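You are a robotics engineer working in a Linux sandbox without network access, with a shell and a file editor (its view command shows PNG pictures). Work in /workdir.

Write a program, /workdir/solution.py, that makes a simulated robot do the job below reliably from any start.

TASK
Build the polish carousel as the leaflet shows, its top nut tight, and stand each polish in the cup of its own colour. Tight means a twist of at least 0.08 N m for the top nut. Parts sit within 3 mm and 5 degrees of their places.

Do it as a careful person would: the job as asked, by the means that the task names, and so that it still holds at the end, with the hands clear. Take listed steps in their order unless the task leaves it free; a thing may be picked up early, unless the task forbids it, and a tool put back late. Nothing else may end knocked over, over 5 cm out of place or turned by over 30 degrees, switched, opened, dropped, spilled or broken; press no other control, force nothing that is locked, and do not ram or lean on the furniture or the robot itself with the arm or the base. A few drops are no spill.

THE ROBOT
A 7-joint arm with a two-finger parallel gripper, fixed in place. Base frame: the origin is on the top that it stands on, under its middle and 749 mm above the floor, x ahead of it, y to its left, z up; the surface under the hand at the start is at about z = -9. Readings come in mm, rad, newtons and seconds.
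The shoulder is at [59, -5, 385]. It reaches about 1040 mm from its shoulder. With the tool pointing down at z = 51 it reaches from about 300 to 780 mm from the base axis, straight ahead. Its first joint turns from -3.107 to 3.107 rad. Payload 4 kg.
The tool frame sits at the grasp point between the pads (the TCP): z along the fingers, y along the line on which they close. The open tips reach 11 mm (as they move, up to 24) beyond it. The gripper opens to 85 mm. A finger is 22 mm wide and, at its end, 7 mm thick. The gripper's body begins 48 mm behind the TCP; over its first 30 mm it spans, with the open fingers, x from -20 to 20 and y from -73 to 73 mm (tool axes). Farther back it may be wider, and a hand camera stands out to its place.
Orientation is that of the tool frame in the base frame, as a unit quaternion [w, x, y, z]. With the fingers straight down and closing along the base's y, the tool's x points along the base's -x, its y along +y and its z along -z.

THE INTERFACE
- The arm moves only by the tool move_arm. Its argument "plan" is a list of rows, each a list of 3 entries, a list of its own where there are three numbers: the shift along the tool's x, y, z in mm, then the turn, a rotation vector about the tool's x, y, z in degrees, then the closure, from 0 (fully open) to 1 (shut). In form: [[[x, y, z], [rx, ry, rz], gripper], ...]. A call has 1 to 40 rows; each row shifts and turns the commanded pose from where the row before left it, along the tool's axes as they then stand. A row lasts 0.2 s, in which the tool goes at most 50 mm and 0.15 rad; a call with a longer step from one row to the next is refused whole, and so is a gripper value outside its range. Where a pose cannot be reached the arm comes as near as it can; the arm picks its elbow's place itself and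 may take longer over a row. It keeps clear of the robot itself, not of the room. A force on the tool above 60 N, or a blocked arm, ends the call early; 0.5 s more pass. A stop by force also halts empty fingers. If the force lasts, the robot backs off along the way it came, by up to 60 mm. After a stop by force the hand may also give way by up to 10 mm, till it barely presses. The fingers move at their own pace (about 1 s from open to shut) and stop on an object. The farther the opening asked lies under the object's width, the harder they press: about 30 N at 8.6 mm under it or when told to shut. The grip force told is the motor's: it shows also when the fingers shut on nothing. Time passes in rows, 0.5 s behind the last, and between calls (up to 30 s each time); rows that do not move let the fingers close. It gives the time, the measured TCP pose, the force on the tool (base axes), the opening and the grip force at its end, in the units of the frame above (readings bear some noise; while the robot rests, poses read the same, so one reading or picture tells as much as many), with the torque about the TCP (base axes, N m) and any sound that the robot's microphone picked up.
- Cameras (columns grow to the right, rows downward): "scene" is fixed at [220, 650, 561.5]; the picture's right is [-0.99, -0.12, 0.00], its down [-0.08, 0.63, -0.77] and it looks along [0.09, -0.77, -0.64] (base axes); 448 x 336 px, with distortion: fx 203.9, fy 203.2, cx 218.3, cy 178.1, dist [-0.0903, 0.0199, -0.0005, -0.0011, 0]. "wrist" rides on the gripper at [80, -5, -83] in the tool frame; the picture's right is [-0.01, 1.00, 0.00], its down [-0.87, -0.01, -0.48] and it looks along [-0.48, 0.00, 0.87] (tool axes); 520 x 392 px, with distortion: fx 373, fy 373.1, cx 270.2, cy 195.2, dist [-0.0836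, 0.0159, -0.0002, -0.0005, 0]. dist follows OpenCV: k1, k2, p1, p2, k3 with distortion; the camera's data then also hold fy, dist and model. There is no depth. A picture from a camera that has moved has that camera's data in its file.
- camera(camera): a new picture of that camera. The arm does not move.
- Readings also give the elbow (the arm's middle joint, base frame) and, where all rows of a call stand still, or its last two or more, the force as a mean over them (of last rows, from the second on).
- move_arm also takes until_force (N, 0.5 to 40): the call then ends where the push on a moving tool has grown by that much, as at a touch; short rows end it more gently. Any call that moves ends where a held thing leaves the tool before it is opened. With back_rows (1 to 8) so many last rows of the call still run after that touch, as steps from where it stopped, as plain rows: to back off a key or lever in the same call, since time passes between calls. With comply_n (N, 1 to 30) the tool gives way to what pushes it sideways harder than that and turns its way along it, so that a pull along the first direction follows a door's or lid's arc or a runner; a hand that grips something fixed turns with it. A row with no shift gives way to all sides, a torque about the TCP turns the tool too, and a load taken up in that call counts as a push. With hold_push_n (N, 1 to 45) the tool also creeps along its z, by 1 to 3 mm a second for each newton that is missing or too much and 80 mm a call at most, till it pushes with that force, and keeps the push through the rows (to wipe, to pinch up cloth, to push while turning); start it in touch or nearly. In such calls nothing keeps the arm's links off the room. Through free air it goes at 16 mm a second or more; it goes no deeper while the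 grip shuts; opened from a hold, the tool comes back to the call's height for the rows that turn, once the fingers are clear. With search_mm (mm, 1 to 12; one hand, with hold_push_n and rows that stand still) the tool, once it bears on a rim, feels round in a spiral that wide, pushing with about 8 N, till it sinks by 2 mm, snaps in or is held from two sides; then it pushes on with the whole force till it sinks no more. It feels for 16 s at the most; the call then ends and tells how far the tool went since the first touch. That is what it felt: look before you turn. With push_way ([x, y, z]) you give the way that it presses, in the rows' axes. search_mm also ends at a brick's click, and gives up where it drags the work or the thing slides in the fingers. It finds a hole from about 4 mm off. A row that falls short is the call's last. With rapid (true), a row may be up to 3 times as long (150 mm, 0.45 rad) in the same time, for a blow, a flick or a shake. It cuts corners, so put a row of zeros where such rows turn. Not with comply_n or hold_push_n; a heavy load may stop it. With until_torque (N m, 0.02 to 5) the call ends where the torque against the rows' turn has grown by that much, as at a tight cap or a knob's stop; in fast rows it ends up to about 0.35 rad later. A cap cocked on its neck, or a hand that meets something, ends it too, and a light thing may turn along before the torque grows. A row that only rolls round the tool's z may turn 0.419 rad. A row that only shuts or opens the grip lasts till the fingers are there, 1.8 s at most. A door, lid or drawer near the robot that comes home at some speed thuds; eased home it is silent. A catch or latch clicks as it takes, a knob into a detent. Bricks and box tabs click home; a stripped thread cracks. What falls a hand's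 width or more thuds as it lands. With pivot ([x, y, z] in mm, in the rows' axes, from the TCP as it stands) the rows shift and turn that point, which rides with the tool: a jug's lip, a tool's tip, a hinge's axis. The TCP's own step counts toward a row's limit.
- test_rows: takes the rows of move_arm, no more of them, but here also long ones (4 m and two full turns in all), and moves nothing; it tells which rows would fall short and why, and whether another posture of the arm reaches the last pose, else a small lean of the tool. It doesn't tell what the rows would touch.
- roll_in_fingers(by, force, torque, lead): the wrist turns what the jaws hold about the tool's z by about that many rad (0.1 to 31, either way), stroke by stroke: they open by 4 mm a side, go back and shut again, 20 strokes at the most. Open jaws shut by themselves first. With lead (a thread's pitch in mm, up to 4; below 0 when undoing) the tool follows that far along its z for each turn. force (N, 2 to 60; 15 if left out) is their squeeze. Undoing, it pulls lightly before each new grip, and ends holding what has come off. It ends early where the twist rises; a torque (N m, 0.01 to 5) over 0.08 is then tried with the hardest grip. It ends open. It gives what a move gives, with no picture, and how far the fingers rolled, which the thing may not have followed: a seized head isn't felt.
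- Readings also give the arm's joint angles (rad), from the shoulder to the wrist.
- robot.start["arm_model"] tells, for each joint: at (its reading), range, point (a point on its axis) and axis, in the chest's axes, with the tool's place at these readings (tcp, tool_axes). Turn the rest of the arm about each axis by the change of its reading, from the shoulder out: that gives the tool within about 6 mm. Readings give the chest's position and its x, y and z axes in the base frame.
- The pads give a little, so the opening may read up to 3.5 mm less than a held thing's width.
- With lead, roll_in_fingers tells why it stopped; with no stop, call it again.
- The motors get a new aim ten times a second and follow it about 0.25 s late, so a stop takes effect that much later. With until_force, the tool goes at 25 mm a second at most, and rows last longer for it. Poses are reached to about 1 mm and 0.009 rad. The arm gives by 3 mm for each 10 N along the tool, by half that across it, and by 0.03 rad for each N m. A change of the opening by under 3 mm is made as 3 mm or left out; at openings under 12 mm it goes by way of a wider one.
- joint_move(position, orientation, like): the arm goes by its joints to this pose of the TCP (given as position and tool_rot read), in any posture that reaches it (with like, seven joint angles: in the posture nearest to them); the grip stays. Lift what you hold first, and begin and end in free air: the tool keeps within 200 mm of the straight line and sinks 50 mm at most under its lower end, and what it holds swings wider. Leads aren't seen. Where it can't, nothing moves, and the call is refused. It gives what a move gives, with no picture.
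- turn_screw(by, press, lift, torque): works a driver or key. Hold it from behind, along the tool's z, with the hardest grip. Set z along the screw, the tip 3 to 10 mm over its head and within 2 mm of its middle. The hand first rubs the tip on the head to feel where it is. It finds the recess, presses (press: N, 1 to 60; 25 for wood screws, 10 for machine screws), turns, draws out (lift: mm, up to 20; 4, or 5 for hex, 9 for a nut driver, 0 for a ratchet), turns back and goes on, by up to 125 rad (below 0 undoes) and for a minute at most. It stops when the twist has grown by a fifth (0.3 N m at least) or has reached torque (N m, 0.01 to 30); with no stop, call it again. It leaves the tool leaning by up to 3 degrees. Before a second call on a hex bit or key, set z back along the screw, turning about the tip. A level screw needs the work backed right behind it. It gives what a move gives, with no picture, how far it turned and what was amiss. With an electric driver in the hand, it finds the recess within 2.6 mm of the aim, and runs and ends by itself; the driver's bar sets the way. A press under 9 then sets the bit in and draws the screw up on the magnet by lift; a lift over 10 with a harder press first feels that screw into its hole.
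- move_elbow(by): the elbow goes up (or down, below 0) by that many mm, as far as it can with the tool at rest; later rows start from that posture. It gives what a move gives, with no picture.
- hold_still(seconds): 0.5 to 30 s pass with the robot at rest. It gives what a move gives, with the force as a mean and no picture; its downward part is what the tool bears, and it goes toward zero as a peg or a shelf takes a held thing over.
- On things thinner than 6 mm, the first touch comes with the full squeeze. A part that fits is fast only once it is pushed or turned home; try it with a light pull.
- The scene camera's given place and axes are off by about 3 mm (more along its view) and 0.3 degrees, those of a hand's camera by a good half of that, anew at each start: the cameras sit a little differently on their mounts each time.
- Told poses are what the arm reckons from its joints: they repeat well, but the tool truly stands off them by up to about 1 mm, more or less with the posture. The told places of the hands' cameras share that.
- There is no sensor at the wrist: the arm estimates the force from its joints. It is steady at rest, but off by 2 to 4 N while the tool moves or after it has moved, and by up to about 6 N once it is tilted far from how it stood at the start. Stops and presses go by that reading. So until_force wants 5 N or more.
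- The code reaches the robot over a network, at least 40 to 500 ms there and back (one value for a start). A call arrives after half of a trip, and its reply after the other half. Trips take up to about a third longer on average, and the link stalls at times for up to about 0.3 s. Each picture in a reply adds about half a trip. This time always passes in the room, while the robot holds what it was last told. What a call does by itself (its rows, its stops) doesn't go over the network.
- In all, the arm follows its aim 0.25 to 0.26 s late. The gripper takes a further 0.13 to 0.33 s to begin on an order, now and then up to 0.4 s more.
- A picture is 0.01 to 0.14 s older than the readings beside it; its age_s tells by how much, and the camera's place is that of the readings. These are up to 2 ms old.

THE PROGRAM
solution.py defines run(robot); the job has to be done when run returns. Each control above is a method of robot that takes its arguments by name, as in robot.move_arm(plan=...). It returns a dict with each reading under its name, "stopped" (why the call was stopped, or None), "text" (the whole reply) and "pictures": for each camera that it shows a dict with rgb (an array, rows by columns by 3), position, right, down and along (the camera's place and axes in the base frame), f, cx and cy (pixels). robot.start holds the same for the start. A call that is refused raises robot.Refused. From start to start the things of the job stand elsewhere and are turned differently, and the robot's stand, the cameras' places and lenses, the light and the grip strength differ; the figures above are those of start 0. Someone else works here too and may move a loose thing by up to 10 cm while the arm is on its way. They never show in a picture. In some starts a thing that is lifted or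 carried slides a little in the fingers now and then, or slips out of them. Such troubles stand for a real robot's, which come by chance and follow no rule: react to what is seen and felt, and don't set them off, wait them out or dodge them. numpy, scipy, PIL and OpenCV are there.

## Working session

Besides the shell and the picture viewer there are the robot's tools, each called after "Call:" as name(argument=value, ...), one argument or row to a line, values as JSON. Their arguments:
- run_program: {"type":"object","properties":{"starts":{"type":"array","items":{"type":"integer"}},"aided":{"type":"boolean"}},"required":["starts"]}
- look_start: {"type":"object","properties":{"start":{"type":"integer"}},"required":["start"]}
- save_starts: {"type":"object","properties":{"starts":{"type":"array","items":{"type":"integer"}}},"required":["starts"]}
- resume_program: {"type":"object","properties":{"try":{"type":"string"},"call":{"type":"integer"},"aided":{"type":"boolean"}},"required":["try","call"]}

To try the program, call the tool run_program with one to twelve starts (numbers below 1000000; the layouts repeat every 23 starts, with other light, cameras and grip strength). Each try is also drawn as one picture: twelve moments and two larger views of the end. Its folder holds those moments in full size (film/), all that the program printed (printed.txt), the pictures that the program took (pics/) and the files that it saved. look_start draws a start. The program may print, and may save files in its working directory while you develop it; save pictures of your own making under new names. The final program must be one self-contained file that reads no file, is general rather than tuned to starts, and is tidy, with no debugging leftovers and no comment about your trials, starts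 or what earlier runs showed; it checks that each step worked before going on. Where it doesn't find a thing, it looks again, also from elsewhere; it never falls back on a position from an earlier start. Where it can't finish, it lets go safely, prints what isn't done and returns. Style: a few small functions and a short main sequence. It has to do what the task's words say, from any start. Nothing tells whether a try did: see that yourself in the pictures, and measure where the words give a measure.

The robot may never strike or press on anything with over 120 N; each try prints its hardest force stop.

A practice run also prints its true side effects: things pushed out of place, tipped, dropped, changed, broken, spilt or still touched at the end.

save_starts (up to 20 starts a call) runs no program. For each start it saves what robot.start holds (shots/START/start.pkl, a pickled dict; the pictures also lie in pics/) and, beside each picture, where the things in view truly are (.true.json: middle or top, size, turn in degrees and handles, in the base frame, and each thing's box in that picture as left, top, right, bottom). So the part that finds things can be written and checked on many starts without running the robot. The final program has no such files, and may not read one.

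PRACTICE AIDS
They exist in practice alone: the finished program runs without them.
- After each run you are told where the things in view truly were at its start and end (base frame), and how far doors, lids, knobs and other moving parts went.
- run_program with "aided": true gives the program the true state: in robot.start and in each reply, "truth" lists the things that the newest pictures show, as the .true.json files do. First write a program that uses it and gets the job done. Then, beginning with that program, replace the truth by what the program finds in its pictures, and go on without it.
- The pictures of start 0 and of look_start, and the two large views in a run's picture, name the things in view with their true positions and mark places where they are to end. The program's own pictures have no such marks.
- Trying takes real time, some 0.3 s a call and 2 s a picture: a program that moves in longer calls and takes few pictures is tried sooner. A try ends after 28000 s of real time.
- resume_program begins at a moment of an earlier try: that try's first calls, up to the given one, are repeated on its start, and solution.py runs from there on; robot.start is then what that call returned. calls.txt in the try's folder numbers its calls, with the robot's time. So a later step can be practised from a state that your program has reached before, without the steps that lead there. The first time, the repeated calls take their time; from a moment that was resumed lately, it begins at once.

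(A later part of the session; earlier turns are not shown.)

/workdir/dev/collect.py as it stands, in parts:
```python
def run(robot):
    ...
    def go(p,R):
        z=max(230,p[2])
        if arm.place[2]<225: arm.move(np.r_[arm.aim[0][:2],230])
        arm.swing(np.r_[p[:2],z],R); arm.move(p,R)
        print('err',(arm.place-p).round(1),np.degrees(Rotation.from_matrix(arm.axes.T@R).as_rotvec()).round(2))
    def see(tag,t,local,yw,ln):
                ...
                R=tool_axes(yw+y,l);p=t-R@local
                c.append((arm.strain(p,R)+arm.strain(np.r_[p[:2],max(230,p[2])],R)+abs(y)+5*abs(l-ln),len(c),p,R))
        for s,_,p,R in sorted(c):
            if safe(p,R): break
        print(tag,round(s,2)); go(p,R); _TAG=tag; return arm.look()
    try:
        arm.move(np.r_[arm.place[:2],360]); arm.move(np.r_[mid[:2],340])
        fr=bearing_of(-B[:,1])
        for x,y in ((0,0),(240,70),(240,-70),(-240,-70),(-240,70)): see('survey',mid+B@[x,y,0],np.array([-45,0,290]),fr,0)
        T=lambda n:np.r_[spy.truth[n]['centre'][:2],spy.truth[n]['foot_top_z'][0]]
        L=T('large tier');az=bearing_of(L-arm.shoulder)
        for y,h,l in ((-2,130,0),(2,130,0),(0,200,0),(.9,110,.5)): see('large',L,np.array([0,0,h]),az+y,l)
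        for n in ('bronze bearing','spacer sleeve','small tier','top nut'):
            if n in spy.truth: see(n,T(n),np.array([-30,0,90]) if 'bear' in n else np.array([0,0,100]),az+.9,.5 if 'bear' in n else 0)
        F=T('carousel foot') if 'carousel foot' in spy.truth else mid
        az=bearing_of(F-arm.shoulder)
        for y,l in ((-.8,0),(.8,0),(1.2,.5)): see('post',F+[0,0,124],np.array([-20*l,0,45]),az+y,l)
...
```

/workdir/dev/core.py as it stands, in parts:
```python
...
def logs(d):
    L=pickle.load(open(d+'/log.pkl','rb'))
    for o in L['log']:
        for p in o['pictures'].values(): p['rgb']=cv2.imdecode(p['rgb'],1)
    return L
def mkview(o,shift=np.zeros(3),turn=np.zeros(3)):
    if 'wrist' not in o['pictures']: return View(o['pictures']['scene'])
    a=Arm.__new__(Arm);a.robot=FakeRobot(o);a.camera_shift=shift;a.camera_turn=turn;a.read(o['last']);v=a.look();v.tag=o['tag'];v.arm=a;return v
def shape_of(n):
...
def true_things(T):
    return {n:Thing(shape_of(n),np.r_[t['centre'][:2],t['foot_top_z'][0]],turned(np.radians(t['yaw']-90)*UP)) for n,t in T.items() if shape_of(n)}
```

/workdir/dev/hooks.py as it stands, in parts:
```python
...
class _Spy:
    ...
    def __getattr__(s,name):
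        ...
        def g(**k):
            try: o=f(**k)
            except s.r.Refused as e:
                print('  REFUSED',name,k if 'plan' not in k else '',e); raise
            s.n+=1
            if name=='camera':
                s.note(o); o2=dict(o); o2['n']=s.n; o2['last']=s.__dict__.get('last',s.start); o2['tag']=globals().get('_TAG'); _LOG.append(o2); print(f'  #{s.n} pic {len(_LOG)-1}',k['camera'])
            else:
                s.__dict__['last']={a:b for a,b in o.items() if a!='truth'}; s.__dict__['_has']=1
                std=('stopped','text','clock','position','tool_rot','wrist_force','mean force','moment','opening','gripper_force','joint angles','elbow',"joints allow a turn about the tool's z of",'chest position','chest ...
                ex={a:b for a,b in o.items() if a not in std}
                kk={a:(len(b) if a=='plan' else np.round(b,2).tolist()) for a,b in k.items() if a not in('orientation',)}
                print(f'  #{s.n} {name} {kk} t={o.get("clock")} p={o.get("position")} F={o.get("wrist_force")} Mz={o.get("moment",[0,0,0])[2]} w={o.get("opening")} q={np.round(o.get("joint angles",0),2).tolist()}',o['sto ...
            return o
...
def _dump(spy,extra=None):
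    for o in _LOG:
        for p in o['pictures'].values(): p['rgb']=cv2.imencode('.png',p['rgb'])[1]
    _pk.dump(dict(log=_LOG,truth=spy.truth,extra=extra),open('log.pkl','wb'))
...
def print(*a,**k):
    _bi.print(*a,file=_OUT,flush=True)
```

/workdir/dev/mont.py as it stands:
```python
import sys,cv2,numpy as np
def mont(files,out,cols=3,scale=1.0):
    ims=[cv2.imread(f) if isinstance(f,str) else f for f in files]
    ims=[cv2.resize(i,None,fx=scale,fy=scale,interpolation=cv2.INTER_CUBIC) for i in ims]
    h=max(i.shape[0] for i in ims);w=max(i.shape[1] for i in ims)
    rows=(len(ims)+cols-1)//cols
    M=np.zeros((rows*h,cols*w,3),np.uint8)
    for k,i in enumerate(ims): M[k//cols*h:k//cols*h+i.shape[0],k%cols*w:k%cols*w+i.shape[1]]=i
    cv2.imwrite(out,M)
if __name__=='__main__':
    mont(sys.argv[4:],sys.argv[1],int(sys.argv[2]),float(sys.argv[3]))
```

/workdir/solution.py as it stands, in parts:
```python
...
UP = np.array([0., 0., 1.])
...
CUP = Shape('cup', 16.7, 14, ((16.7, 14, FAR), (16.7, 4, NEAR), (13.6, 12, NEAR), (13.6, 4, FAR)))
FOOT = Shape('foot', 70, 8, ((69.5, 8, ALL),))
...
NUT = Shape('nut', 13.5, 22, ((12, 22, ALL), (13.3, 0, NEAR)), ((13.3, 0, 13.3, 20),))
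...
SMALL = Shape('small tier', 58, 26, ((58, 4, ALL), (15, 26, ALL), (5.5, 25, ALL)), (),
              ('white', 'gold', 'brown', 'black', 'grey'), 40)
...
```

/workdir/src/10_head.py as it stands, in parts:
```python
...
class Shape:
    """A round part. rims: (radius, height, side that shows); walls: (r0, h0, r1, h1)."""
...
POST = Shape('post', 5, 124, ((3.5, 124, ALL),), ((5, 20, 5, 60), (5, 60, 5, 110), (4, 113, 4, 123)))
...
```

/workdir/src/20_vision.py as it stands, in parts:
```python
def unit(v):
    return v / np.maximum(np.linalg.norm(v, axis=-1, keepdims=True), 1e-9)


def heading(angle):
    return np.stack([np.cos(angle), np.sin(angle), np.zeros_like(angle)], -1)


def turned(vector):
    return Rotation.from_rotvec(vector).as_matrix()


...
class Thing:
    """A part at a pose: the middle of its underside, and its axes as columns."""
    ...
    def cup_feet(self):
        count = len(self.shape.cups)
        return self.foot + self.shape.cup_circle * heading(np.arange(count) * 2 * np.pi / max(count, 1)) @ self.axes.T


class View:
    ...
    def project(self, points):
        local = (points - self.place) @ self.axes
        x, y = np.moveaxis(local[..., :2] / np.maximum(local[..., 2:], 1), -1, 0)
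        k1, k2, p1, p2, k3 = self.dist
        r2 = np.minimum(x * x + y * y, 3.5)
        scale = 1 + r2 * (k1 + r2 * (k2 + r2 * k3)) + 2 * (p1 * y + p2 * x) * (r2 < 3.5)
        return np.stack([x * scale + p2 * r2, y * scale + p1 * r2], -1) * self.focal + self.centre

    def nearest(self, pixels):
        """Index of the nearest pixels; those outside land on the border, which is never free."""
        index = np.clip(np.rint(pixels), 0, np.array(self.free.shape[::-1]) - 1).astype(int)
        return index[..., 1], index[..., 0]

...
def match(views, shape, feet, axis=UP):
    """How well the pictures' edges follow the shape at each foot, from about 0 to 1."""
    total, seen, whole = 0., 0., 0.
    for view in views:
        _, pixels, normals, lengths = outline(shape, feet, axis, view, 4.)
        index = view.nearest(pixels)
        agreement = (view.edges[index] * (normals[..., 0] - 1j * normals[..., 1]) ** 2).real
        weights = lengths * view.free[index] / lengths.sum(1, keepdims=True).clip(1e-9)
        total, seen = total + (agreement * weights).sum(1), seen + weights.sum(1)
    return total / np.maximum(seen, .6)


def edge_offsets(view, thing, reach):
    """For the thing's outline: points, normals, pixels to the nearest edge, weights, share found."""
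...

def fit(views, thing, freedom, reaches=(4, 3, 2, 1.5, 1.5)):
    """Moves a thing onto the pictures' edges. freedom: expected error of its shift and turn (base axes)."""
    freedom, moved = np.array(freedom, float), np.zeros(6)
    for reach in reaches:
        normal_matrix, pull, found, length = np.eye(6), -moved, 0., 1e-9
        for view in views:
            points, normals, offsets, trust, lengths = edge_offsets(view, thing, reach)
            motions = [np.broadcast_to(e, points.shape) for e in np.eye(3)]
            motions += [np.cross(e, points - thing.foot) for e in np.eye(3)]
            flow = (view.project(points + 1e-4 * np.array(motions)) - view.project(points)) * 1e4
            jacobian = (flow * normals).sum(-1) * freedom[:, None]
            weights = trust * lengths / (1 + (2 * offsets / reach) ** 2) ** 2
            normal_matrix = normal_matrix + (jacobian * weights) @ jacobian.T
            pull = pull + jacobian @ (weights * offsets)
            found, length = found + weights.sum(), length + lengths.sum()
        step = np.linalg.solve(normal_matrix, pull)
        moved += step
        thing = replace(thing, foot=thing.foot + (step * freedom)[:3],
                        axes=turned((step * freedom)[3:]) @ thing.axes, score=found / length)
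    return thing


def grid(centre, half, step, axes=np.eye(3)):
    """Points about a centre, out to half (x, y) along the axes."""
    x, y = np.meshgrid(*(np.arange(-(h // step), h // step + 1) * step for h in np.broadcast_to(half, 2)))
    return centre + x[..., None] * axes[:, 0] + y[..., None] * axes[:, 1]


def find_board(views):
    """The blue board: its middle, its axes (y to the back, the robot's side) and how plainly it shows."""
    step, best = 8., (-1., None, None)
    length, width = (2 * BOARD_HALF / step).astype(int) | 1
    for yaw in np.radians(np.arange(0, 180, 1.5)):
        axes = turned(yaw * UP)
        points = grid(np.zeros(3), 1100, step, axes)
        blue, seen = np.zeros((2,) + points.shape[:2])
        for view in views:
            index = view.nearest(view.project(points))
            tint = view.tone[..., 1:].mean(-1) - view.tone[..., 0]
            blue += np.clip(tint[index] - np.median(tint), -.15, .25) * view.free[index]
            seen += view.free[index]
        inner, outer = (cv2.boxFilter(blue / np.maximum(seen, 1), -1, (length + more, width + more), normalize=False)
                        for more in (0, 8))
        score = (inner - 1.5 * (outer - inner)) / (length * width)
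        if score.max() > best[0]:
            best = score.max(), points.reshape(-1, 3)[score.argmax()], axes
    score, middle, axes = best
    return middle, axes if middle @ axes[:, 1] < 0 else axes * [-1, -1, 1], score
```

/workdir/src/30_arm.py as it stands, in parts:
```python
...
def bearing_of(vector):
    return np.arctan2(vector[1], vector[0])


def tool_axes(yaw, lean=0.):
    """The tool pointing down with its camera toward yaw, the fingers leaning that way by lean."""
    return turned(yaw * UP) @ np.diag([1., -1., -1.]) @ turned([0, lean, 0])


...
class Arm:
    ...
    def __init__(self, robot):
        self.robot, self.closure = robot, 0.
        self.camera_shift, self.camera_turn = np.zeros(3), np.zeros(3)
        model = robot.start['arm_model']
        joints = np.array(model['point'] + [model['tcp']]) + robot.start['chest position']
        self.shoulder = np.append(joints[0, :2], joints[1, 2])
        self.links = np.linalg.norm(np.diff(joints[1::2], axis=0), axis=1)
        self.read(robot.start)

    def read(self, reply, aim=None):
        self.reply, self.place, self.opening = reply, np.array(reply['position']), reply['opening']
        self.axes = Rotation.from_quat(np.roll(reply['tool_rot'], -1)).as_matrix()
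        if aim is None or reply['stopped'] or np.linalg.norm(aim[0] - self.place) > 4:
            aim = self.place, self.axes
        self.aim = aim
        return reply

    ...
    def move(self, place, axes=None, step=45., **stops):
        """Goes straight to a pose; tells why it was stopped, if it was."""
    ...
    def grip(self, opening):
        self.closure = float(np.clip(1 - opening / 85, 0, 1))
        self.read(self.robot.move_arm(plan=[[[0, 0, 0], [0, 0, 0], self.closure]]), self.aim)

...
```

```bash
cd /workdir; python3 - <<'E'
s=open('src/20_vision.py').read()
a=s.index("def fit("); b=s.index("def grid(")
s=s[:a]+'''def evidence(view, thing, reach):
    """Normal equations for the shift and turn that put a thing on the edges, and the share of edge found."""
    points, normals, offsets, trust, lengths = edge_offsets(view, thing, reach)
    motions = [np.broadcast_to(e, points.shape) for e in np.eye(3)]
    motions += [np.cross(e, points - thing.foot) for e in np.eye(3)]
    jacobian = ((view.project(points + 1e-4 * np.array(motions)) - view.project(points)) * normals).sum(-1) * 1e4
    weights = trust * lengths / (1 + (2 * offsets / reach) ** 2) ** 2
    return (jacobian * weights) @ jacobian.T, jacobian @ (weights * offsets), weights.sum(), lengths.sum()


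def nudged(thing, motion):
    return replace(thing, foot=thing.foot + motion[:3], axes=turned(motion[3:]) @ thing.axes)


def fit(views, thing, freedom=(3, 3, 0, 0, 0, .05), axes=np.eye(3)):
    """Moves a thing onto the pictures' edges. freedom: expected error of its shift and turn along the axes."""
    basis, moved = np.kron(np.eye(2), axes) * freedom, np.zeros(6)
    for reach in (4, 3, 2.5, 2, 2, 2):
        matrix, pull, found, length = map(sum, zip(*(evidence(view, thing, reach) for view in views)))
        step = np.linalg.solve(basis.T @ matrix @ basis + np.eye(6), basis.T @ pull - moved)
        thing, moved = replace(nudged(thing, basis @ step), score=found / max(length, 40)), moved + step
    return thing


def camera_error(views, tier):
    """Shift and turn of the wrist camera (tool axes) that make views from all round agree on a tier."""
    spread = np.array([5, 5, .1, 1e-3, 1e-3, .1, 1.5, 1.5, 2, .003, .003, .003])
    arm_noise = np.diag([.2, .2, .2, .001, .001, .001]) ** 2
    matrix, pull = np.diag(spread ** -2.), np.zeros(12)
    for view in views:
        seen = fit([view], fit([view], tier), (3, 3, 3, .005, .005, .05))
        motion = np.append(seen.foot - tier.foot, Rotation.from_matrix(seen.axes @ tier.axes.T).as_rotvec())
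        weight = np.linalg.inv(np.linalg.inv(evidence(view, seen, 2)[0] + 1e-3 * np.eye(6)) * 20 + arm_noise)
        lever = np.cross(view.tool.T, tier.foot - view.place).T
        effect = np.hstack([np.eye(6), -np.block([[view.tool, lever], [np.zeros((3, 3)), view.tool]])])
        matrix, pull = matrix + effect.T @ weight @ effect, pull + effect.T @ weight @ motion
    return np.linalg.solve(matrix, pull)[6:]


'''+s[b:]
s=s.replace('''def find_board(''','''def spun(views, tier):
    """The tier turned so that its model's cups lie on the cups in the pictures."""
    count = len(tier.shape.cups)
    angles = np.arange(count * 45) * 2 * np.pi / (count * 45)
    scores = match(views, CUP, tier.foot + tier.shape.cup_circle * heading(angles))
    return replace(tier, axes=turned(angles[scores.reshape(count, -1).sum(0).argmax()] * UP))


def search(views, shape, places, most=3):
    """The upright things of a shape that best fit the pictures on a grid of places, best first."""
    feet = places.reshape(-1, 3)
    scores = np.concatenate([match(views, shape, feet[i:i + 2000]) for i in range(0, len(feet), 2000)])
    found = []
    while len(found) < most and scores.max() > .1:
        thing = Thing(shape, feet[scores.argmax()], np.eye(3))
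        scores[np.linalg.norm(feet - thing.foot, axis=1) < 12] = 0
        found.append(fit(views, spun(views, thing) if shape.cups else thing))
    return sorted(found, key=lambda thing: -thing.score)


def find_board(''')
s=s.replace("total, seen, whole = 0., 0., 0.","total, seen = 0., 0.")
open('src/20_vision.py','w').write(s)
s=open('src/30_arm.py').read()
s=s.replace("self.camera_shift, self.camera_turn = np.zeros(3), np.zeros(3)","self.camera_error = np.zeros(6)").replace("self.camera_shift","self.camera_error[:3]").replace("self.camera_turn","self.camera_error[3:]")
open('src/30_arm.py','w').write(s)
s=open('dev/core.py').read()
s=s.replace("shift=np.zeros(3),turn=np.zeros(3)","err=np.zeros(6)").replace("a.camera_shift=shift;a.camera_turn=turn","a.camera_error=err")
open('dev/core.py','w').write(s)
s=open('dev/collect.py').read()
a=s.index("        for x,y in ((0,0)")
s=s[:a]+'''        v=see('middle',mid,np.array([-20,0,250]),fr,0)
        F=fit([v],search([v],FOOT,grid(mid+7*UP,60,2))[0],(3,3,5,0,0,0)).foot;print('foot',F)
        az=bearing_of(F-arm.shoulder);R=tool_axes(az)
        arm.grip(0);go(F+(124+24+8)*UP,R)
        arm.move(F+(124+24-8)*UP,step=.8,until_force=7);print(arm.reply['text'])
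        touch=arm.reply
        arm.move(arm.place+20*UP);arm.grip(85)
        V=[see('survey',F+B@[x,y,0],np.array([-30,0,300]),fr,0) for x,y in ((190,10),(300,-60),(-250,-30))]
        T=lambda n:np.r_[spy.truth[n]['centre'][:2],spy.truth[n]['foot_top_z'][0]]
        L=T('large tier');az=bearing_of(L-arm.shoulder)
        for y,h,l in ((-2,110,0),(0,200,0),(2,110,0),(.9,110,.5)): see('large',L,np.array([-20,0,h]),az+y,l)
        see('bearing',T('bronze bearing'),np.array([-20,0,50]),az+.9,.5)
        see('sleeve',T('spacer sleeve'),np.array([0,0,70]),az,0)
        for sh in (SMALL,NUT):
            c=search(V[2:],sh,grid(F+B@[-120,0,0],[80,150],2.5,B))[0]
            see(sh.name,c.foot,np.array([0,0,80]),az,0)
        az=bearing_of(F-arm.shoulder)
        for y,l in ((-.8,0),(.8,0),(1.2,.5)): see('post',F+[0,0,124],np.array([-20*l,0,45]),az+y,l)
        for n in ('black','grey'):
            n+=' display polish'; see(n,T(n),np.array([0,0,110]),az,0)
    finally: _dump(spy,dict(F=F,B=B,touch=touch))
'''
open('dev/collect.py','w').write(s.replace('360]','330]').replace('340]','330]'))
E
cat src/*.py dev/hooks.py dev/collect.py > solution.py
```

```text
(no output)
```

Call:
run_program(
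  starts=[0,5,7,16,19,21],
  aided=true,
)

```text
start 0: the program ran to its end; ended at 145 s after 72 calls; force stops 0; side effects: none; picture: runs/007_start0/film.png
truly, at the start (base frame, mm): bronze bearing middle [829.0, -35.0, 8.0], turned -33.0 degrees; spacer sleeve middle [775.0, 12.0, 20.0], turned 27.0 degrees; red display polish middle [420.0, 388.0, 39.0], turned -51.0 degrees; orange display polish middle [366.0, 323.0, 39.0], turned -100.0 degrees; yellow display polish middle [291.0, 290.0, 39.0], turned -49.0 degrees; green display polish middle [440.0, 313.0, 39.0], turned -172.0 degrees; teal display polish middle [494.0, 310.0, 39.0], turned 127.0 degrees; blue display polish middle [338.0, 237.0, 39.0], turned -91.0 degrees; purple display polish middle [265.0, 203.0, 39.0], turned 5.0 degrees; pink display polish middle [378.0, 192.0, 39.0], turned -154.0 degrees; large tier middle [684.0, -102.0, 16.0], turned 161.0 degrees; white display polish middle [341.0, 403.0, 39.0], turned -43.0 degrees; grey display polish middle [312.0, 357.0, 39.0], turned 7.0 degrees; black display polish middle [296.0, 174.0, 39.0], turned -80.0 degrees; brown display polish middle [397.0, 260.0, 39.0], turned -9.0 degrees; gold display polish middle [275.0, 325.0, 39.0], turned 4.0 degrees
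truly, at the end (base frame, mm): bronze bearing middle [829.0, -35.0, 8.0], turned -33.0 degrees; spacer sleeve middle [775.0, 12.0, 20.0], turned 27.0 degrees; red display polish middle [420.0, 388.0, 39.0], turned -51.0 degrees; orange display polish middle [366.0, 323.0, 39.0], turned -100.0 degrees; yellow display polish middle [291.0, 290.0, 39.0], turned -49.0 degrees; green display polish middle [440.0, 313.0, 39.0], turned -172.0 degrees; teal display polish middle [494.0, 310.0, 39.0], turned 127.0 degrees; blue display polish middle [338.0, 237.0, 39.0], turned -91.0 degrees; purple display polish middle [265.0, 203.0, 39.0], turned 5.0 degrees; large tier middle [684.0, -102.0, 16.0], turned 161.0 degrees; white display polish middle [341.0, 403.0, 39.0], turned -43.0 degrees; grey display polish middle [312.0, 357.0, 39.0], turned 7.0 degrees; black display polish middle [296.0, 174.0, 39.0], turned -80.0 degrees; brown display polish middle [397.0, 260.0, 39.0], turned -9.0 degrees; gold display polish middle [275.0, 325.0, 39.0], turned 4.0 degrees; small tier middle [700.0, 74.0, 16.0], turned 161.0 degrees

start 5: the program ran to its end; ended at 131 s after 72 calls; force stops 0; side effects: none; picture: runs/007_start5/film.png
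truly, at the start (base frame, mm): bronze bearing middle [572.0, -188.0, 12.0], turned 30.0 degrees; spacer sleeve middle [593.0, -123.0, 24.0], turned -74.0 degrees; red display polish middle [670.0, 359.0, 43.0], turned -170.0 degrees; orange display polish middle [694.0, 516.0, 43.0], turned -174.0 degrees; yellow display polish middle [456.0, 389.0, 43.0], turned -105.0 degrees; green display polish middle [562.0, 469.0, 43.0], turned 162.0 degrees; teal display polish middle [583.0, 346.0, 43.0], turned 56.0 degrees; blue display polish middle [604.0, 482.0, 43.0], turned 81.0 degrees; purple display polish middle [538.0, 386.0, 43.0], turned -157.0 degrees; pink display polish middle [618.0, 407.0, 43.0], turned -162.0 degrees; large tier middle [432.0, -63.0, 20.0], turned 103.0 degrees; white display polish middle [540.0, 344.0, 43.0], turned 153.0 degrees; grey display polish middle [492.0, 450.0, 43.0], turned 153.0 degrees; black display polish middle [671.0, 320.0, 43.0], turned 29.0 degrees; brown display polish middle [573.0, 516.0, 43.0], turned -44.0 degrees; gold display polish middle [690.0, 455.0, 43.0], turned 10.0 degrees
truly, at the end (base frame, mm): bronze bearing middle [572.0, -188.0, 12.0], turned 30.0 degrees; spacer sleeve middle [593.0, -123.0, 24.0], turned -74.0 degrees; orange display polish middle [694.0, 516.0, 43.0], turned -174.0 degrees; yellow display polish middle [456.0, 389.0, 43.0], turned -105.0 degrees; green display polish middle [562.0, 469.0, 43.0], turned 162.0 degrees; teal display polish middle [583.0, 346.0, 43.0], turned 56.0 degrees; blue display polish middle [604.0, 482.0, 43.0], turned 81.0 degrees; purple display polish middle [538.0, 386.0, 43.0], turned -157.0 degrees; pink display polish middle [618.0,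 407.0, 43.0], turned -162.0 degrees; large tier middle [432.0, -63.0, 20.0], turned 103.0 degrees; white display polish middle [540.0, 344.0, 43.0], turned 153.0 degrees; grey display polish middle [492.0, 450.0, 43.0], turned 153.0 degrees; brown display polish middle [573.0, 516.0, 43.0], turned -44.0 degrees; gold display polish middle [690.0, 455.0, 43.0], turned 10.0 degrees; small tier middle [589.0, 17.0, 20.0], turned 103.0 degrees; carousel leaflet middle [265.0, 328.0, 128.0], turned 74.0 degrees

start 7: the program ran to its end; ended at 130 s after 72 calls; force stops 0; side effects: none; picture: runs/007_start7/film.png
truly, at the start (base frame, mm): bronze bearing middle [809.0, -108.0, 8.0], turned -69.0 degrees; spacer sleeve middle [763.0, -48.0, 21.0], turned -153.0 degrees; red display polish middle [479.0, 255.0, 39.0], turned 103.0 degrees; orange display polish middle [339.0, 192.0, 39.0], turned -137.0 degrees; yellow display polish middle [430.0, 291.0, 39.0], turned -8.0 degrees; green display polish middle [381.0, 181.0, 39.0], turned -99.0 degrees; teal display polish middle [275.0, 323.0, 39.0], turned -45.0 degrees; blue display polish middle [317.0, 160.0, 39.0], turned 58.0 degrees; purple display polish middle [343.0, 276.0, 39.0], turned -20.0 degrees; pink display polish middle [339.0, 405.0, 39.0], turned -127.0 degrees; large tier middle [648.0, -145.0, 17.0], turned 157.0 degrees; white display polish middle [429.0, 223.0, 39.0], turned -16.0 degrees; grey display polish middle [419.0, 345.0, 39.0], turned -147.0 degrees; black display polish middle [260.0, 165.0, 39.0], turned -112.0 degrees; brown display polish middle [319.0, 337.0, 39.0], turned 30.0 degrees; gold display polish middle [276.0, 257.0, 39.0], turned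 -103.0 degrees
truly, at the end (base frame, mm): bronze bearing middle [809.0, -108.0, 8.0], turned -69.0 degrees; spacer sleeve middle [763.0, -48.0, 21.0], turned -153.0 degrees; red display polish middle [479.0, 255.0, 39.0], turned 103.0 degrees; orange display polish middle [339.0, 192.0, 39.0], turned -137.0 degrees; yellow display polish middle [430.0, 291.0, 39.0], turned -8.0 degrees; green display polish middle [381.0, 181.0, 39.0], turned -99.0 degrees; teal display polish middle [275.0, 323.0, 39.0], turned -45.0 degrees; blue display polish middle [317.0, 160.0, 39.0], turned 58.0 degrees; purple display polish middle [343.0, 276.0, 39.0], turned -20.0 degrees; pink display polish middle [339.0, 405.0, 39.0], turned -127.0 degrees; large tier middle [648.0, -145.0, 17.0], turned 157.0 degrees; white display polish middle [429.0, 223.0, 39.0], turned -16.0 degrees; grey display polish middle [419.0, 345.0, 39.0], turned -147.0 degrees; black display polish middle [260.0, 165.0, 39.0], turned -112.0 degrees; brown display polish middle [319.0, 337.0, 39.0], turned 30.0 degrees; gold display polish middle [276.0, 257.0, 39.0], turned -103.0 degrees

start 16: the program ran to its end; ended at 130 s after 72 calls; force stops 0; side effects: none; picture: runs/007_start16/film.png
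truly, at the start (base frame, mm): bronze bearing middle [796.0, -70.0, 10.0], turned 99.0 degrees; spacer sleeve middle [754.0, -11.0, 23.0], turned 146.0 degrees; red display polish middle [496.0, 312.0, 41.0], turned 174.0 degrees; orange display polish middle [458.0, 327.0, 41.0], turned -10.0 degrees; yellow display polish middle [312.0, 232.0, 41.0], turned 23.0 degrees; green display polish middle [401.0, 431.0, 41.0], turned 69.0 degrees; teal display polish middle [371.0, 323.0, 41.0], turned -154.0 degrees; blue display polish middle [339.0, 194.0, 41.0], turned 0.0 degrees; purple display polish middle [322.0, 281.0, 41.0], turned -51.0 degrees; pink display polish middle [293.0, 336.0, 41.0], turned -135.0 degrees; large tier middle [651.0, -118.0, 19.0], turned 154.0 degrees; white display polish middle [433.0, 379.0, 41.0], turned 33.0 degrees; grey display polish middle [409.0, 273.0, 41.0], turned -18.0 degrees; black display polish middle [408.0, 217.0, 41.0], turned -166.0 degrees; brown display polish middle [368.0, 372.0, 41.0], turned 55.0 degrees; gold display polish middle [352.0, 240.0, 41.0], turned -69.0 degrees
truly, at the end (base frame, mm): red display polish middle [496.0, 312.0, 41.0], turned 174.0 degrees; orange display polish middle [458.0, 327.0, 41.0], turned -10.0 degrees; yellow display polish middle [312.0, 232.0, 41.0], turned 23.0 degrees; green display polish middle [401.0, 431.0, 41.0], turned 69.0 degrees; teal display polish middle [371.0, 323.0, 41.0], turned -154.0 degrees; blue display polish middle [339.0, 194.0, 41.0], turned 0.0 degrees; purple display polish middle [322.0, 281.0, 41.0], turned -51.0 degrees; pink display polish middle [293.0, 336.0, 41.0], turned -135.0 degrees; large tier middle [651.0, -118.0,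 19.0], turned 154.0 degrees; white display polish middle [433.0, 379.0, 41.0], turned 33.0 degrees; grey display polish middle [409.0, 273.0, 41.0], turned -18.0 degrees; black display polish middle [408.0, 217.0, 41.0], turned -166.0 degrees; brown display polish middle [368.0, 372.0, 41.0], turned 55.0 degrees; gold display polish middle [352.0, 240.0, 41.0], turned -69.0 degrees; small tier middle [688.0, 54.0, 19.0], turned 154.0 degrees; top nut middle [494.0, -33.0, 17.0], turned 129.0 degrees

start 19: the program ran to its end; ended at 141 s after 72 calls; force stops 0; side effects: none; picture: runs/007_start19/film.png
truly, at the start (base frame, mm): bronze bearing middle [17.0, -783.0, 12.0], turned -5.0 degrees; spacer sleeve middle [68.0, -747.0, 25.0], turned -150.0 degrees; red display polish middle [304.0, -377.0, 43.0], turned -69.0 degrees; orange display polish middle [382.0, -250.0, 43.0], turned -68.0 degrees; yellow display polish middle [208.0, -222.0, 43.0], turned -143.0 degrees; green display polish middle [417.0, -272.0, 43.0], turned 100.0 degrees; teal display polish middle [275.0, -238.0, 43.0], turned -157.0 degrees; blue display polish middle [238.0, -266.0, 43.0], turned 173.0 degrees; purple display polish middle [335.0, -416.0, 43.0], turned 54.0 degrees; pink display polish middle [343.0, -288.0, 43.0], turned -96.0 degrees; large tier middle [-51.0, -651.0, 21.0], turned 76.0 degrees; white display polish middle [233.0, -334.0, 43.0], turned 5.0 degrees; grey display polish middle [162.0, -253.0, 43.0], turned -47.0 degrees; black display polish middle [355.0, -353.0, 43.0], turned -166.0 degrees; brown display polish middle [333.0, -168.0, 43.0], turned 29.0 degrees; gold display polish middle [399.0, -334.0, 43.0], turned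 -155.0 degrees
truly, at the end (base frame, mm): bronze bearing middle [17.0, -783.0, 12.0], turned -5.0 degrees; spacer sleeve middle [68.0, -747.0, 25.0], turned -150.0 degrees; red display polish middle [304.0, -377.0, 43.0], turned -69.0 degrees; orange display polish middle [382.0, -250.0, 43.0], turned -68.0 degrees; yellow display polish middle [208.0, -222.0, 43.0], turned -143.0 degrees; green display polish middle [417.0, -272.0, 43.0], turned 100.0 degrees; teal display polish middle [275.0, -238.0, 43.0], turned -157.0 degrees; blue display polish middle [238.0, -266.0, 43.0], turned 173.0 degrees; purple display polish middle [335.0, -416.0, 43.0], turned 54.0 degrees; pink display polish middle [343.0, -288.0, 43.0], turned -96.0 degrees; large tier middle [-51.0, -651.0, 21.0], turned 76.0 degrees; white display polish middle [233.0, -334.0, 43.0], turned 5.0 degrees; grey display polish middle [162.0, -253.0, 43.0], turned -47.0 degrees; black display polish middle [355.0, -353.0, 43.0], turned -166.0 degrees; brown display polish middle [333.0, -168.0, 43.0], turned 29.0 degrees; gold display polish middle [399.0, -334.0, 43.0], turned -155.0 degrees

start 21: the program ran to its end; ended at 131 s after 72 calls; force stops 0; side effects: none; picture: runs/007_start21/film.png
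truly, at the start (base frame, mm): bronze bearing middle [577.0, -144.0, 11.0], turned 157.0 degrees; spacer sleeve middle [591.0, -69.0, 24.0], turned -149.0 degrees; red display polish middle [488.0, 557.0, 42.0], turned -59.0 degrees; orange display polish middle [607.0, 367.0, 42.0], turned 82.0 degrees; yellow display polish middle [470.0, 393.0, 42.0], turned -23.0 degrees; green display polish middle [634.0, 560.0, 42.0], turned -155.0 degrees; teal display polish middle [560.0, 370.0, 42.0], turned 33.0 degrees; blue display polish middle [658.0, 474.0, 42.0], turned 107.0 degrees; purple display polish middle [546.0, 508.0, 42.0], turned 114.0 degrees; pink display polish middle [617.0, 417.0, 42.0], turned 63.0 degrees; large tier middle [425.0, -37.0, 20.0], turned 109.0 degrees; white display polish middle [570.0, 432.0, 42.0], turned -56.0 degrees; grey display polish middle [426.0, 404.0, 42.0], turned -109.0 degrees; black display polish middle [469.0, 436.0, 42.0], turned -44.0 degrees; brown display polish middle [448.0, 467.0, 42.0], turned 82.0 degrees; gold display polish middle [490.0, 514.0, 42.0], turned -96.0 degrees
truly, at the end (base frame, mm): bronze bearing middle [577.0, -144.0, 11.0], turned 157.0 degrees; spacer sleeve middle [591.0, -69.0, 24.0], turned -149.0 degrees; red display polish middle [488.0, 557.0, 42.0], turned -59.0 degrees; orange display polish middle [607.0, 367.0, 42.0], turned 82.0 degrees; yellow display polish middle [470.0, 393.0, 42.0], turned -23.0 degrees; green display polish middle [634.0, 560.0, 42.0], turned -155.0 degrees; teal display polish middle [560.0, 370.0, 42.0], turned 33.0 degrees; blue display polish middle [658.0, 474.0, 42.0], turned 107.0 degrees; purple display polish middle [546.0, 508.0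, 42.0], turned 114.0 degrees; pink display polish middle [617.0, 417.0, 42.0], turned 63.0 degrees; large tier middle [425.0, -37.0, 20.0], turned 109.0 degrees; white display polish middle [570.0, 432.0, 42.0], turned -56.0 degrees; grey display polish middle [426.0, 404.0, 42.0], turned -109.0 degrees; black display polish middle [469.0, 436.0, 42.0], turned -44.0 degrees; brown display polish middle [448.0, 467.0, 42.0], turned 82.0 degrees; gold display polish middle [490.0, 514.0, 42.0], turned -96.0 degrees
```

```bash
cd /workdir; grep -A1 until_force runs/007_start0/trace.txt | cut -c1-400; cat > tmp/o.py <<'E'
import sys;sys.path.insert(0,'dev')
from core import *
np.set_printoptions(precision=2,suppress=True,linewidth=150)
for r in sorted(glob.glob('runs/007*')):
    L=logs(r);T=true_things(L['truth']);e=L['extra'];z=T['large tier'].foot[2]
    zs=np.mean([[t['centre'][2]-t['size'][2]/2,t['foot_top_z'][0]] for n,t in L['truth'].items() if 'bear' in n])
    print(r,e['F'],zs,round(e['touch']['position'][2]-zs,1),e['touch']['wrist_force'],e['touch']['stopped'])
    V=[mkview(o) for o in L['log'] if o['tag']=='large'];t=replace(T['large tier'],foot=np.r_[T['large tier'].foot[:2],zs])
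    for VV in (V[:3],V):
        x=camera_error(VV,t);print('  ',x[:3],np.degrees(x[3:]))
    V=[mkview(o,x) for o in L['log'] if o['tag']=='large']
    print('  ',*[fit([v],t,(3,3,3,0,0,.05)).foot-t.foot for v in V])
E
python3 tmp/o.py
```

```text
  #9 move_arm {'plan': 21, 'until_force': 7} t=27.8 p=[528.4, 118.8, 151.4] F=[0.6, 0.2, 0.6] Mz=0.02 w=0.0 q=[0.25, 0.73, 0.01, 1.71, -0.01, 0.71, 0.01] stopped in row 16: the force on the tool changed by as much as was asked; the commanded pose now lies on the row's line, as far along as the tool got {'stopped in row 16': "the force on the tool changed by as much as was asked; the commanded pose
clock: 27.8
runs/007_start0 [528.24 119.49   4.52] 3.25 148.2 [0.6, 0.2, 0.6] stopped in row 16: the force on the tool changed by as much as was asked; the commanded pose now lies on the row's line, as far along as the tool got
   [-0.06 -0.41 -0.81] [-0.12 -0.24  0.01]
   [ 0.63 -0.55 -0.17] [-0.17 -0.37  0.  ]
   [-0.36 -0.51 -2.49] [ 0.27 -0.06 -2.67] [-0.72  0.88 -2.36] [0.73 1.02 0.69]
runs/007_start16 [522.42 118.74  10.95] 5.75 148.0 [0.2, 0.8, -0.6] stopped in row 21: the force on the tool changed by as much as was asked; the commanded pose now lies on the row's line, as far along as the tool got
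   [-1.03  0.16  0.75] [ 0.02 -0.11 -0.01]
   [-0.96  0.31  0.78] [ 0.04 -0.12  0.01]
   [-0.44 -0.61  0.07] [-0.38 -0.83 -0.63] [-0.56 -0.47  0.42] [-0.59 -0.69 -0.05]
runs/007_start19 [ 152.82 -476.75   11.87] 7.75 148.2 [0.3, 1.1, 1.3] stopped in row 20: the force on the tool changed by as much as was asked; the commanded pose now lies on the row's line, as far along as the tool got
   [-0.54 -0.77 -0.09] [ 0.1  -0.09  0.02]
   [-0.75 -0.85 -0.28] [ 0.1  -0.04  0.01]
   [0.15 0.48 0.22] [ 0.03  0.47 -0.83] [0.   0.64 0.3 ] [ 0.12  0.22 -0.1 ]
runs/007_start21 [501.1  221.92   7.15] 6.75 147.4 [1.4, 0.7, 0.4] stopped in row 16: the force on the tool changed by as much as was asked; the commanded pose now lies on the row's line, as far along as the tool got
   [ 0.42 -0.5  -2.63] [-0.04 -0.18  0.01]
   [ 0.44 -0.49 -2.03] [-0.04 -0.23  0.01]
   [-0.42  0.78 -1.23] [-0.9   0.81 -2.02] [-0.42  0.76 -1.01] [ 0.41  1.67 -1.01]
runs/007_start5 [535.74 187.17   8.63] 7.25 147.8 [0.4, 0.1, 1.8] stopped in row 16: the force on the tool changed by as much as was asked; the commanded pose now lies on the row's line, as far along as the tool got
   [-0.46  0.93 -1.91] [-0.06 -0.21 -0.02]
   [-0.57  1.   -2.06] [-0.05 -0.18 -0.01]
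   [ 0.08  0.06 -0.11] [-0.27 -0.05 -0.93] [-0.16  0.01  0.4 ] [ 0.1   0.14 -0.1 ]
runs/007_start7 [505.52  84.45   4.15] 3.75 147.8 [-0.1, -0.8, 1.4] stopped in row 16: the force on the tool changed by as much as was asked; the commanded pose now lies on the row's line, as far along as the tool got
   [ 0.7  -0.93 -2.22] [-0.17 -0.18  0.02]
   [ 0.36 -0.73 -2.76] [-0.12 -0.1  -0.05]
   [-1.35  0.79 -0.65] [-1.63  0.32 -1.65] [-1.05 -0.07 -0.97] [-0.6   1.07 -0.59]
```

```bash
cd /workdir; cat > dev/bundle.py <<'E'
import sys;sys.path.insert(0,'dev')
import core
from core import *
from collections import defaultdict
np.set_printoptions(precision=2,suppress=True,linewidth=150)
X=defaultdict(float);SIG={}
def vec(k,s):
    ks=[(k,i) for i in range(len(s))]
    for a,b in zip(ks,s): SIG[a]=b
    return ks,np.array([X[a] for a in ks])
obs=[]
for r in sorted(glob.glob('runs/007*')):
    L=logs(r);T=true_things(L['truth']);e=L['extra'];z=e['touch']['position'][2]-147.9
    V=[mkview(o) for o in L['log']];F=np.r_[e['F'][:2],z]
    T={n:replace(t,foot=np.r_[t.foot[:2],z]) for n,t in T.items() if t.shape not in(SMALL,NUT,FOOT)}
    for sh in (SMALL,NUT):
        v=[v for v in V if v.tag==sh.name][0]; T[sh.name]=search([v],sh,grid(np.r_[v.arm.place[:2],z],30,1.5))[0]
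    T['foot']=Thing(replace(FOOT,rims=FOOT.rims+POST.rims,walls=POST.walls),F,np.eye(3))
    for i,v in enumerate(V):
        del v.tone,v.edges
        for n,t in T.items():
            if np.linalg.norm(v.place-t.foot)<310 and v.free[v.nearest(v.project(t.foot))] and abs(v.project(t.foot)-[260,170]).max()<170: obs.append((r,i,v,v.place,v.axes,v.focal,n,t))
FS=float(sys.argv[1])
for reach in (6,5,4,3,2.5,2,2,2):
    rows=[];Q=defaultdict(lambda:np.zeros(2))
    for r,i,v,pl,ax,fo,n,t in obs:
        kc,c=vec((r,'cam'),[1.5,1.5,2,.002,.002,.002,FS]);kv,w=vec((r,i),[.15]*3+[.0005]*3);kt,d=vec((r,n),[1.5,1.5,.05]);kz,z=vec((r,'z'),[.3])
        v.place=pl+v.tool@c[:3]+w[:3];v.axes=turned(v.tool@c[3:6]+w[3:])@ax;v.focal=fo*(1+c[6])
        kk,cc=vec((t.shape.name,'circle'),[1])
        t=nudged(replace(t,shape=replace(t.shape,cup_circle=t.shape.cup_circle+cc[0])),np.r_[d[:2],z,0,0,d[2]])
        for sh,ft in [(t.shape,t.foot)]+[(CUP,c) for c in t.cup_feet()]:
            for el in sh.rims+sh.walls:
                km,m=vec((sh.name,el),[.5,1])
                s=Shape('x',0,0,((el[0]+m[0],el[1]+m[1],el[2]),)) if len(el)==3 else Shape('x',0,0,(),((el[0]+m[0],el[1],el[2]+m[0],el[3]),))
                P,N,off,tr,ln=edge_offsets(v,Thing(s,ft,np.eye(3)),reach)
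                if not len(P): continue
                o=P*0;M=[o-e for e in v.tool.T]+[-np.cross(e,P-v.place) for e in v.tool.T]+[-((P-v.place)@v.axes[:,2])[:,None]*v.axes[:,2]]+[o-e for e in np.eye(3)]+[-np.cross(e,P-v.place) for e in np.eye(3)]
                M+=[o+[1,0,0],o+[0,1,0],np.cross(UP,P-t.foot),o+UP,o+unit(ft-t.foot),unit((P-ft)*[1,1,0]),o+UP]
                J=((v.project(P+1e-5*np.array(M))-v.project(P))*N).sum(-1)*1e5;wt=tr*ln/(1+(2*off/reach)**2)**2
                rows.append((kc+kv+kt+kz+kk+km,(J*wt)@J.T/3,J@(wt*off)/3));Q[sh.name,el]+=[wt.sum(),ln.sum()]
    K={k:i for i,k in enumerate(SIG)};s=np.array(list(SIG.values()));H=np.diag(s**-2);g=-np.array([X[k] for k in K])/s**2
    for ks,h,b in rows: ix=[K[k] for k in ks];H[np.ix_(ix,ix)]+=h;g[ix]+=b
    for k,d in zip(K,np.linalg.solve(H,g)): X[k]+=d
for k in dict.fromkeys(k for k,_ in X):
    if k[1]=='cam': c=np.array([X[k,i] for i in range(7)]);print(k[0],c[:3],np.degrees(c[3:6]),round(c[6]*100,2),round(X[(k[0],'z'),0],2))
    if k[1]=='circle' and 'tier' in k[0]: print(k,round(X[k,0],2))
for k,q in Q.items(): print(k,np.array([X[k,0],X[k,1]]),round(q[0]/q[1],2))
E
python3 dev/bundle.py 0.01; python3 dev/bundle.py 0.00001 | grep runs
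```

```text
runs/007_start0 [-1.74 -0.48 -1.31] [-0.12 -0.12 -0.15] 0.17 -0.48
('large tier', 'circle') -0.95
('small tier', 'circle') -0.03
runs/007_start16 [-2.33  0.35  2.46] [ 0.02 -0.03  0.14] -0.09 -0.26
runs/007_start19 [-2.13 -1.06  1.3 ] [ 0.12  0.04 -0.14] -0.35 0.04
runs/007_start21 [-1.53 -1.08 -1.61] [-0.15 -0.   -0.06] -0.35 0.45
runs/007_start5 [-1.83  0.7  -0.77] [-0.08 -0.08 -0.03] -0.16 -0.06
runs/007_start7 [-0.86 -0.88 -2.51] [-0.11 -0.03 -0.03] -0.21 0.58
('large tier', (96, 4, 0)) [-0.07 -0.39] 0.62
('large tier', (15, 26, 0)) [-0.19 -1.61] 0.44
('large tier', (5.5, 25, 0)) [-0.03 -0.65] 0.74
('cup', (16.7, 14, -1)) [-0.01  0.62] 0.64
('cup', (16.7, 4, 1)) [-0.1   0.45] 0.64
('cup', (13.6, 12, 1)) [-0.04  1.09] 0.71
('cup', (13.6, 4, -1)) [0.08 0.27] 0.58
('nut', (12, 22, 0)) [0.56 1.04] 0.26
('nut', (13.3, 0, 1)) [0.2  1.21] 0.26
('nut', (13.3, 0, 13.3, 20)) [ 0.37 -0.  ] 0.24
('sleeve', (12, 34, 0)) [-0.46 -0.  ] 0.49
('sleeve', (12, 0, 1)) [-0.09  0.12] 0.59
('sleeve', (5.5, 33, 0)) [0.84 0.87] 0.63
('sleeve', (12, 0, 12, 34)) [-0.1 -0. ] 0.74
('bearing', (21, 9, -1)) [-0.11 -1.16] 0.65
('bearing', (21, 0, 1)) [-0.52 -1.16] 0.51
('bearing', (5.5, 8, 1)) [ 0.28 -0.85] 0.47
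('small tier', (58, 4, 0)) [ 0.02 -0.6 ] 0.64
('small tier', (15, 26, 0)) [-0.62 -0.25] 0.66
('small tier', (5.5, 25, 0)) [-0.01 -0.54] 0.93
('foot', (69.5, 8, 0)) [0.26 1.14] 0.58
('foot', (3.5, 124, 0)) [-0.44  0.01] 0.61
('foot', (5, 20, 5, 60)) [-0.35 -0.  ] 0.37
('foot', (5, 60, 5, 110)) [-0.12  0.  ] 0.53
('foot', (4, 113, 4, 123)) [-0.42 -0.  ] 0.24
('polish', (7.2, 71, 0)) [-0.57 -0.21] 0.56
('polish', (12.7, 1, 1)) [-0.01  0.07] 0.5
('polish', (13, 27, -1)) [-0.38  3.51] 0.26
('polish', (13, 2, 13, 27)) [-0.19  0.  ] 0.51
('polish', (8.2, 38, 7.5, 70)) [-0.11 -0.  ] 0.7
runs/007_start0 [-1.97 -0.46 -0.95] [-0.12 -0.12 -0.15] 0.0 -0.46
runs/007_start16 [-2.3   0.37  2.39] [ 0.02 -0.03  0.14] 0.0 -0.26
runs/007_start19 [-1.87 -1.06  0.78] [ 0.12  0.03 -0.14] -0.0 0.02
runs/007_start21 [-1.24 -1.09 -2.16] [-0.16 -0.02 -0.05] -0.0 0.45
runs/007_start5 [-1.74  0.7  -0.97] [-0.08 -0.08 -0.03] -0.0 -0.06
runs/007_start7 [-0.7  -0.88 -2.78] [-0.11 -0.03 -0.02] -0.0 0.57
```

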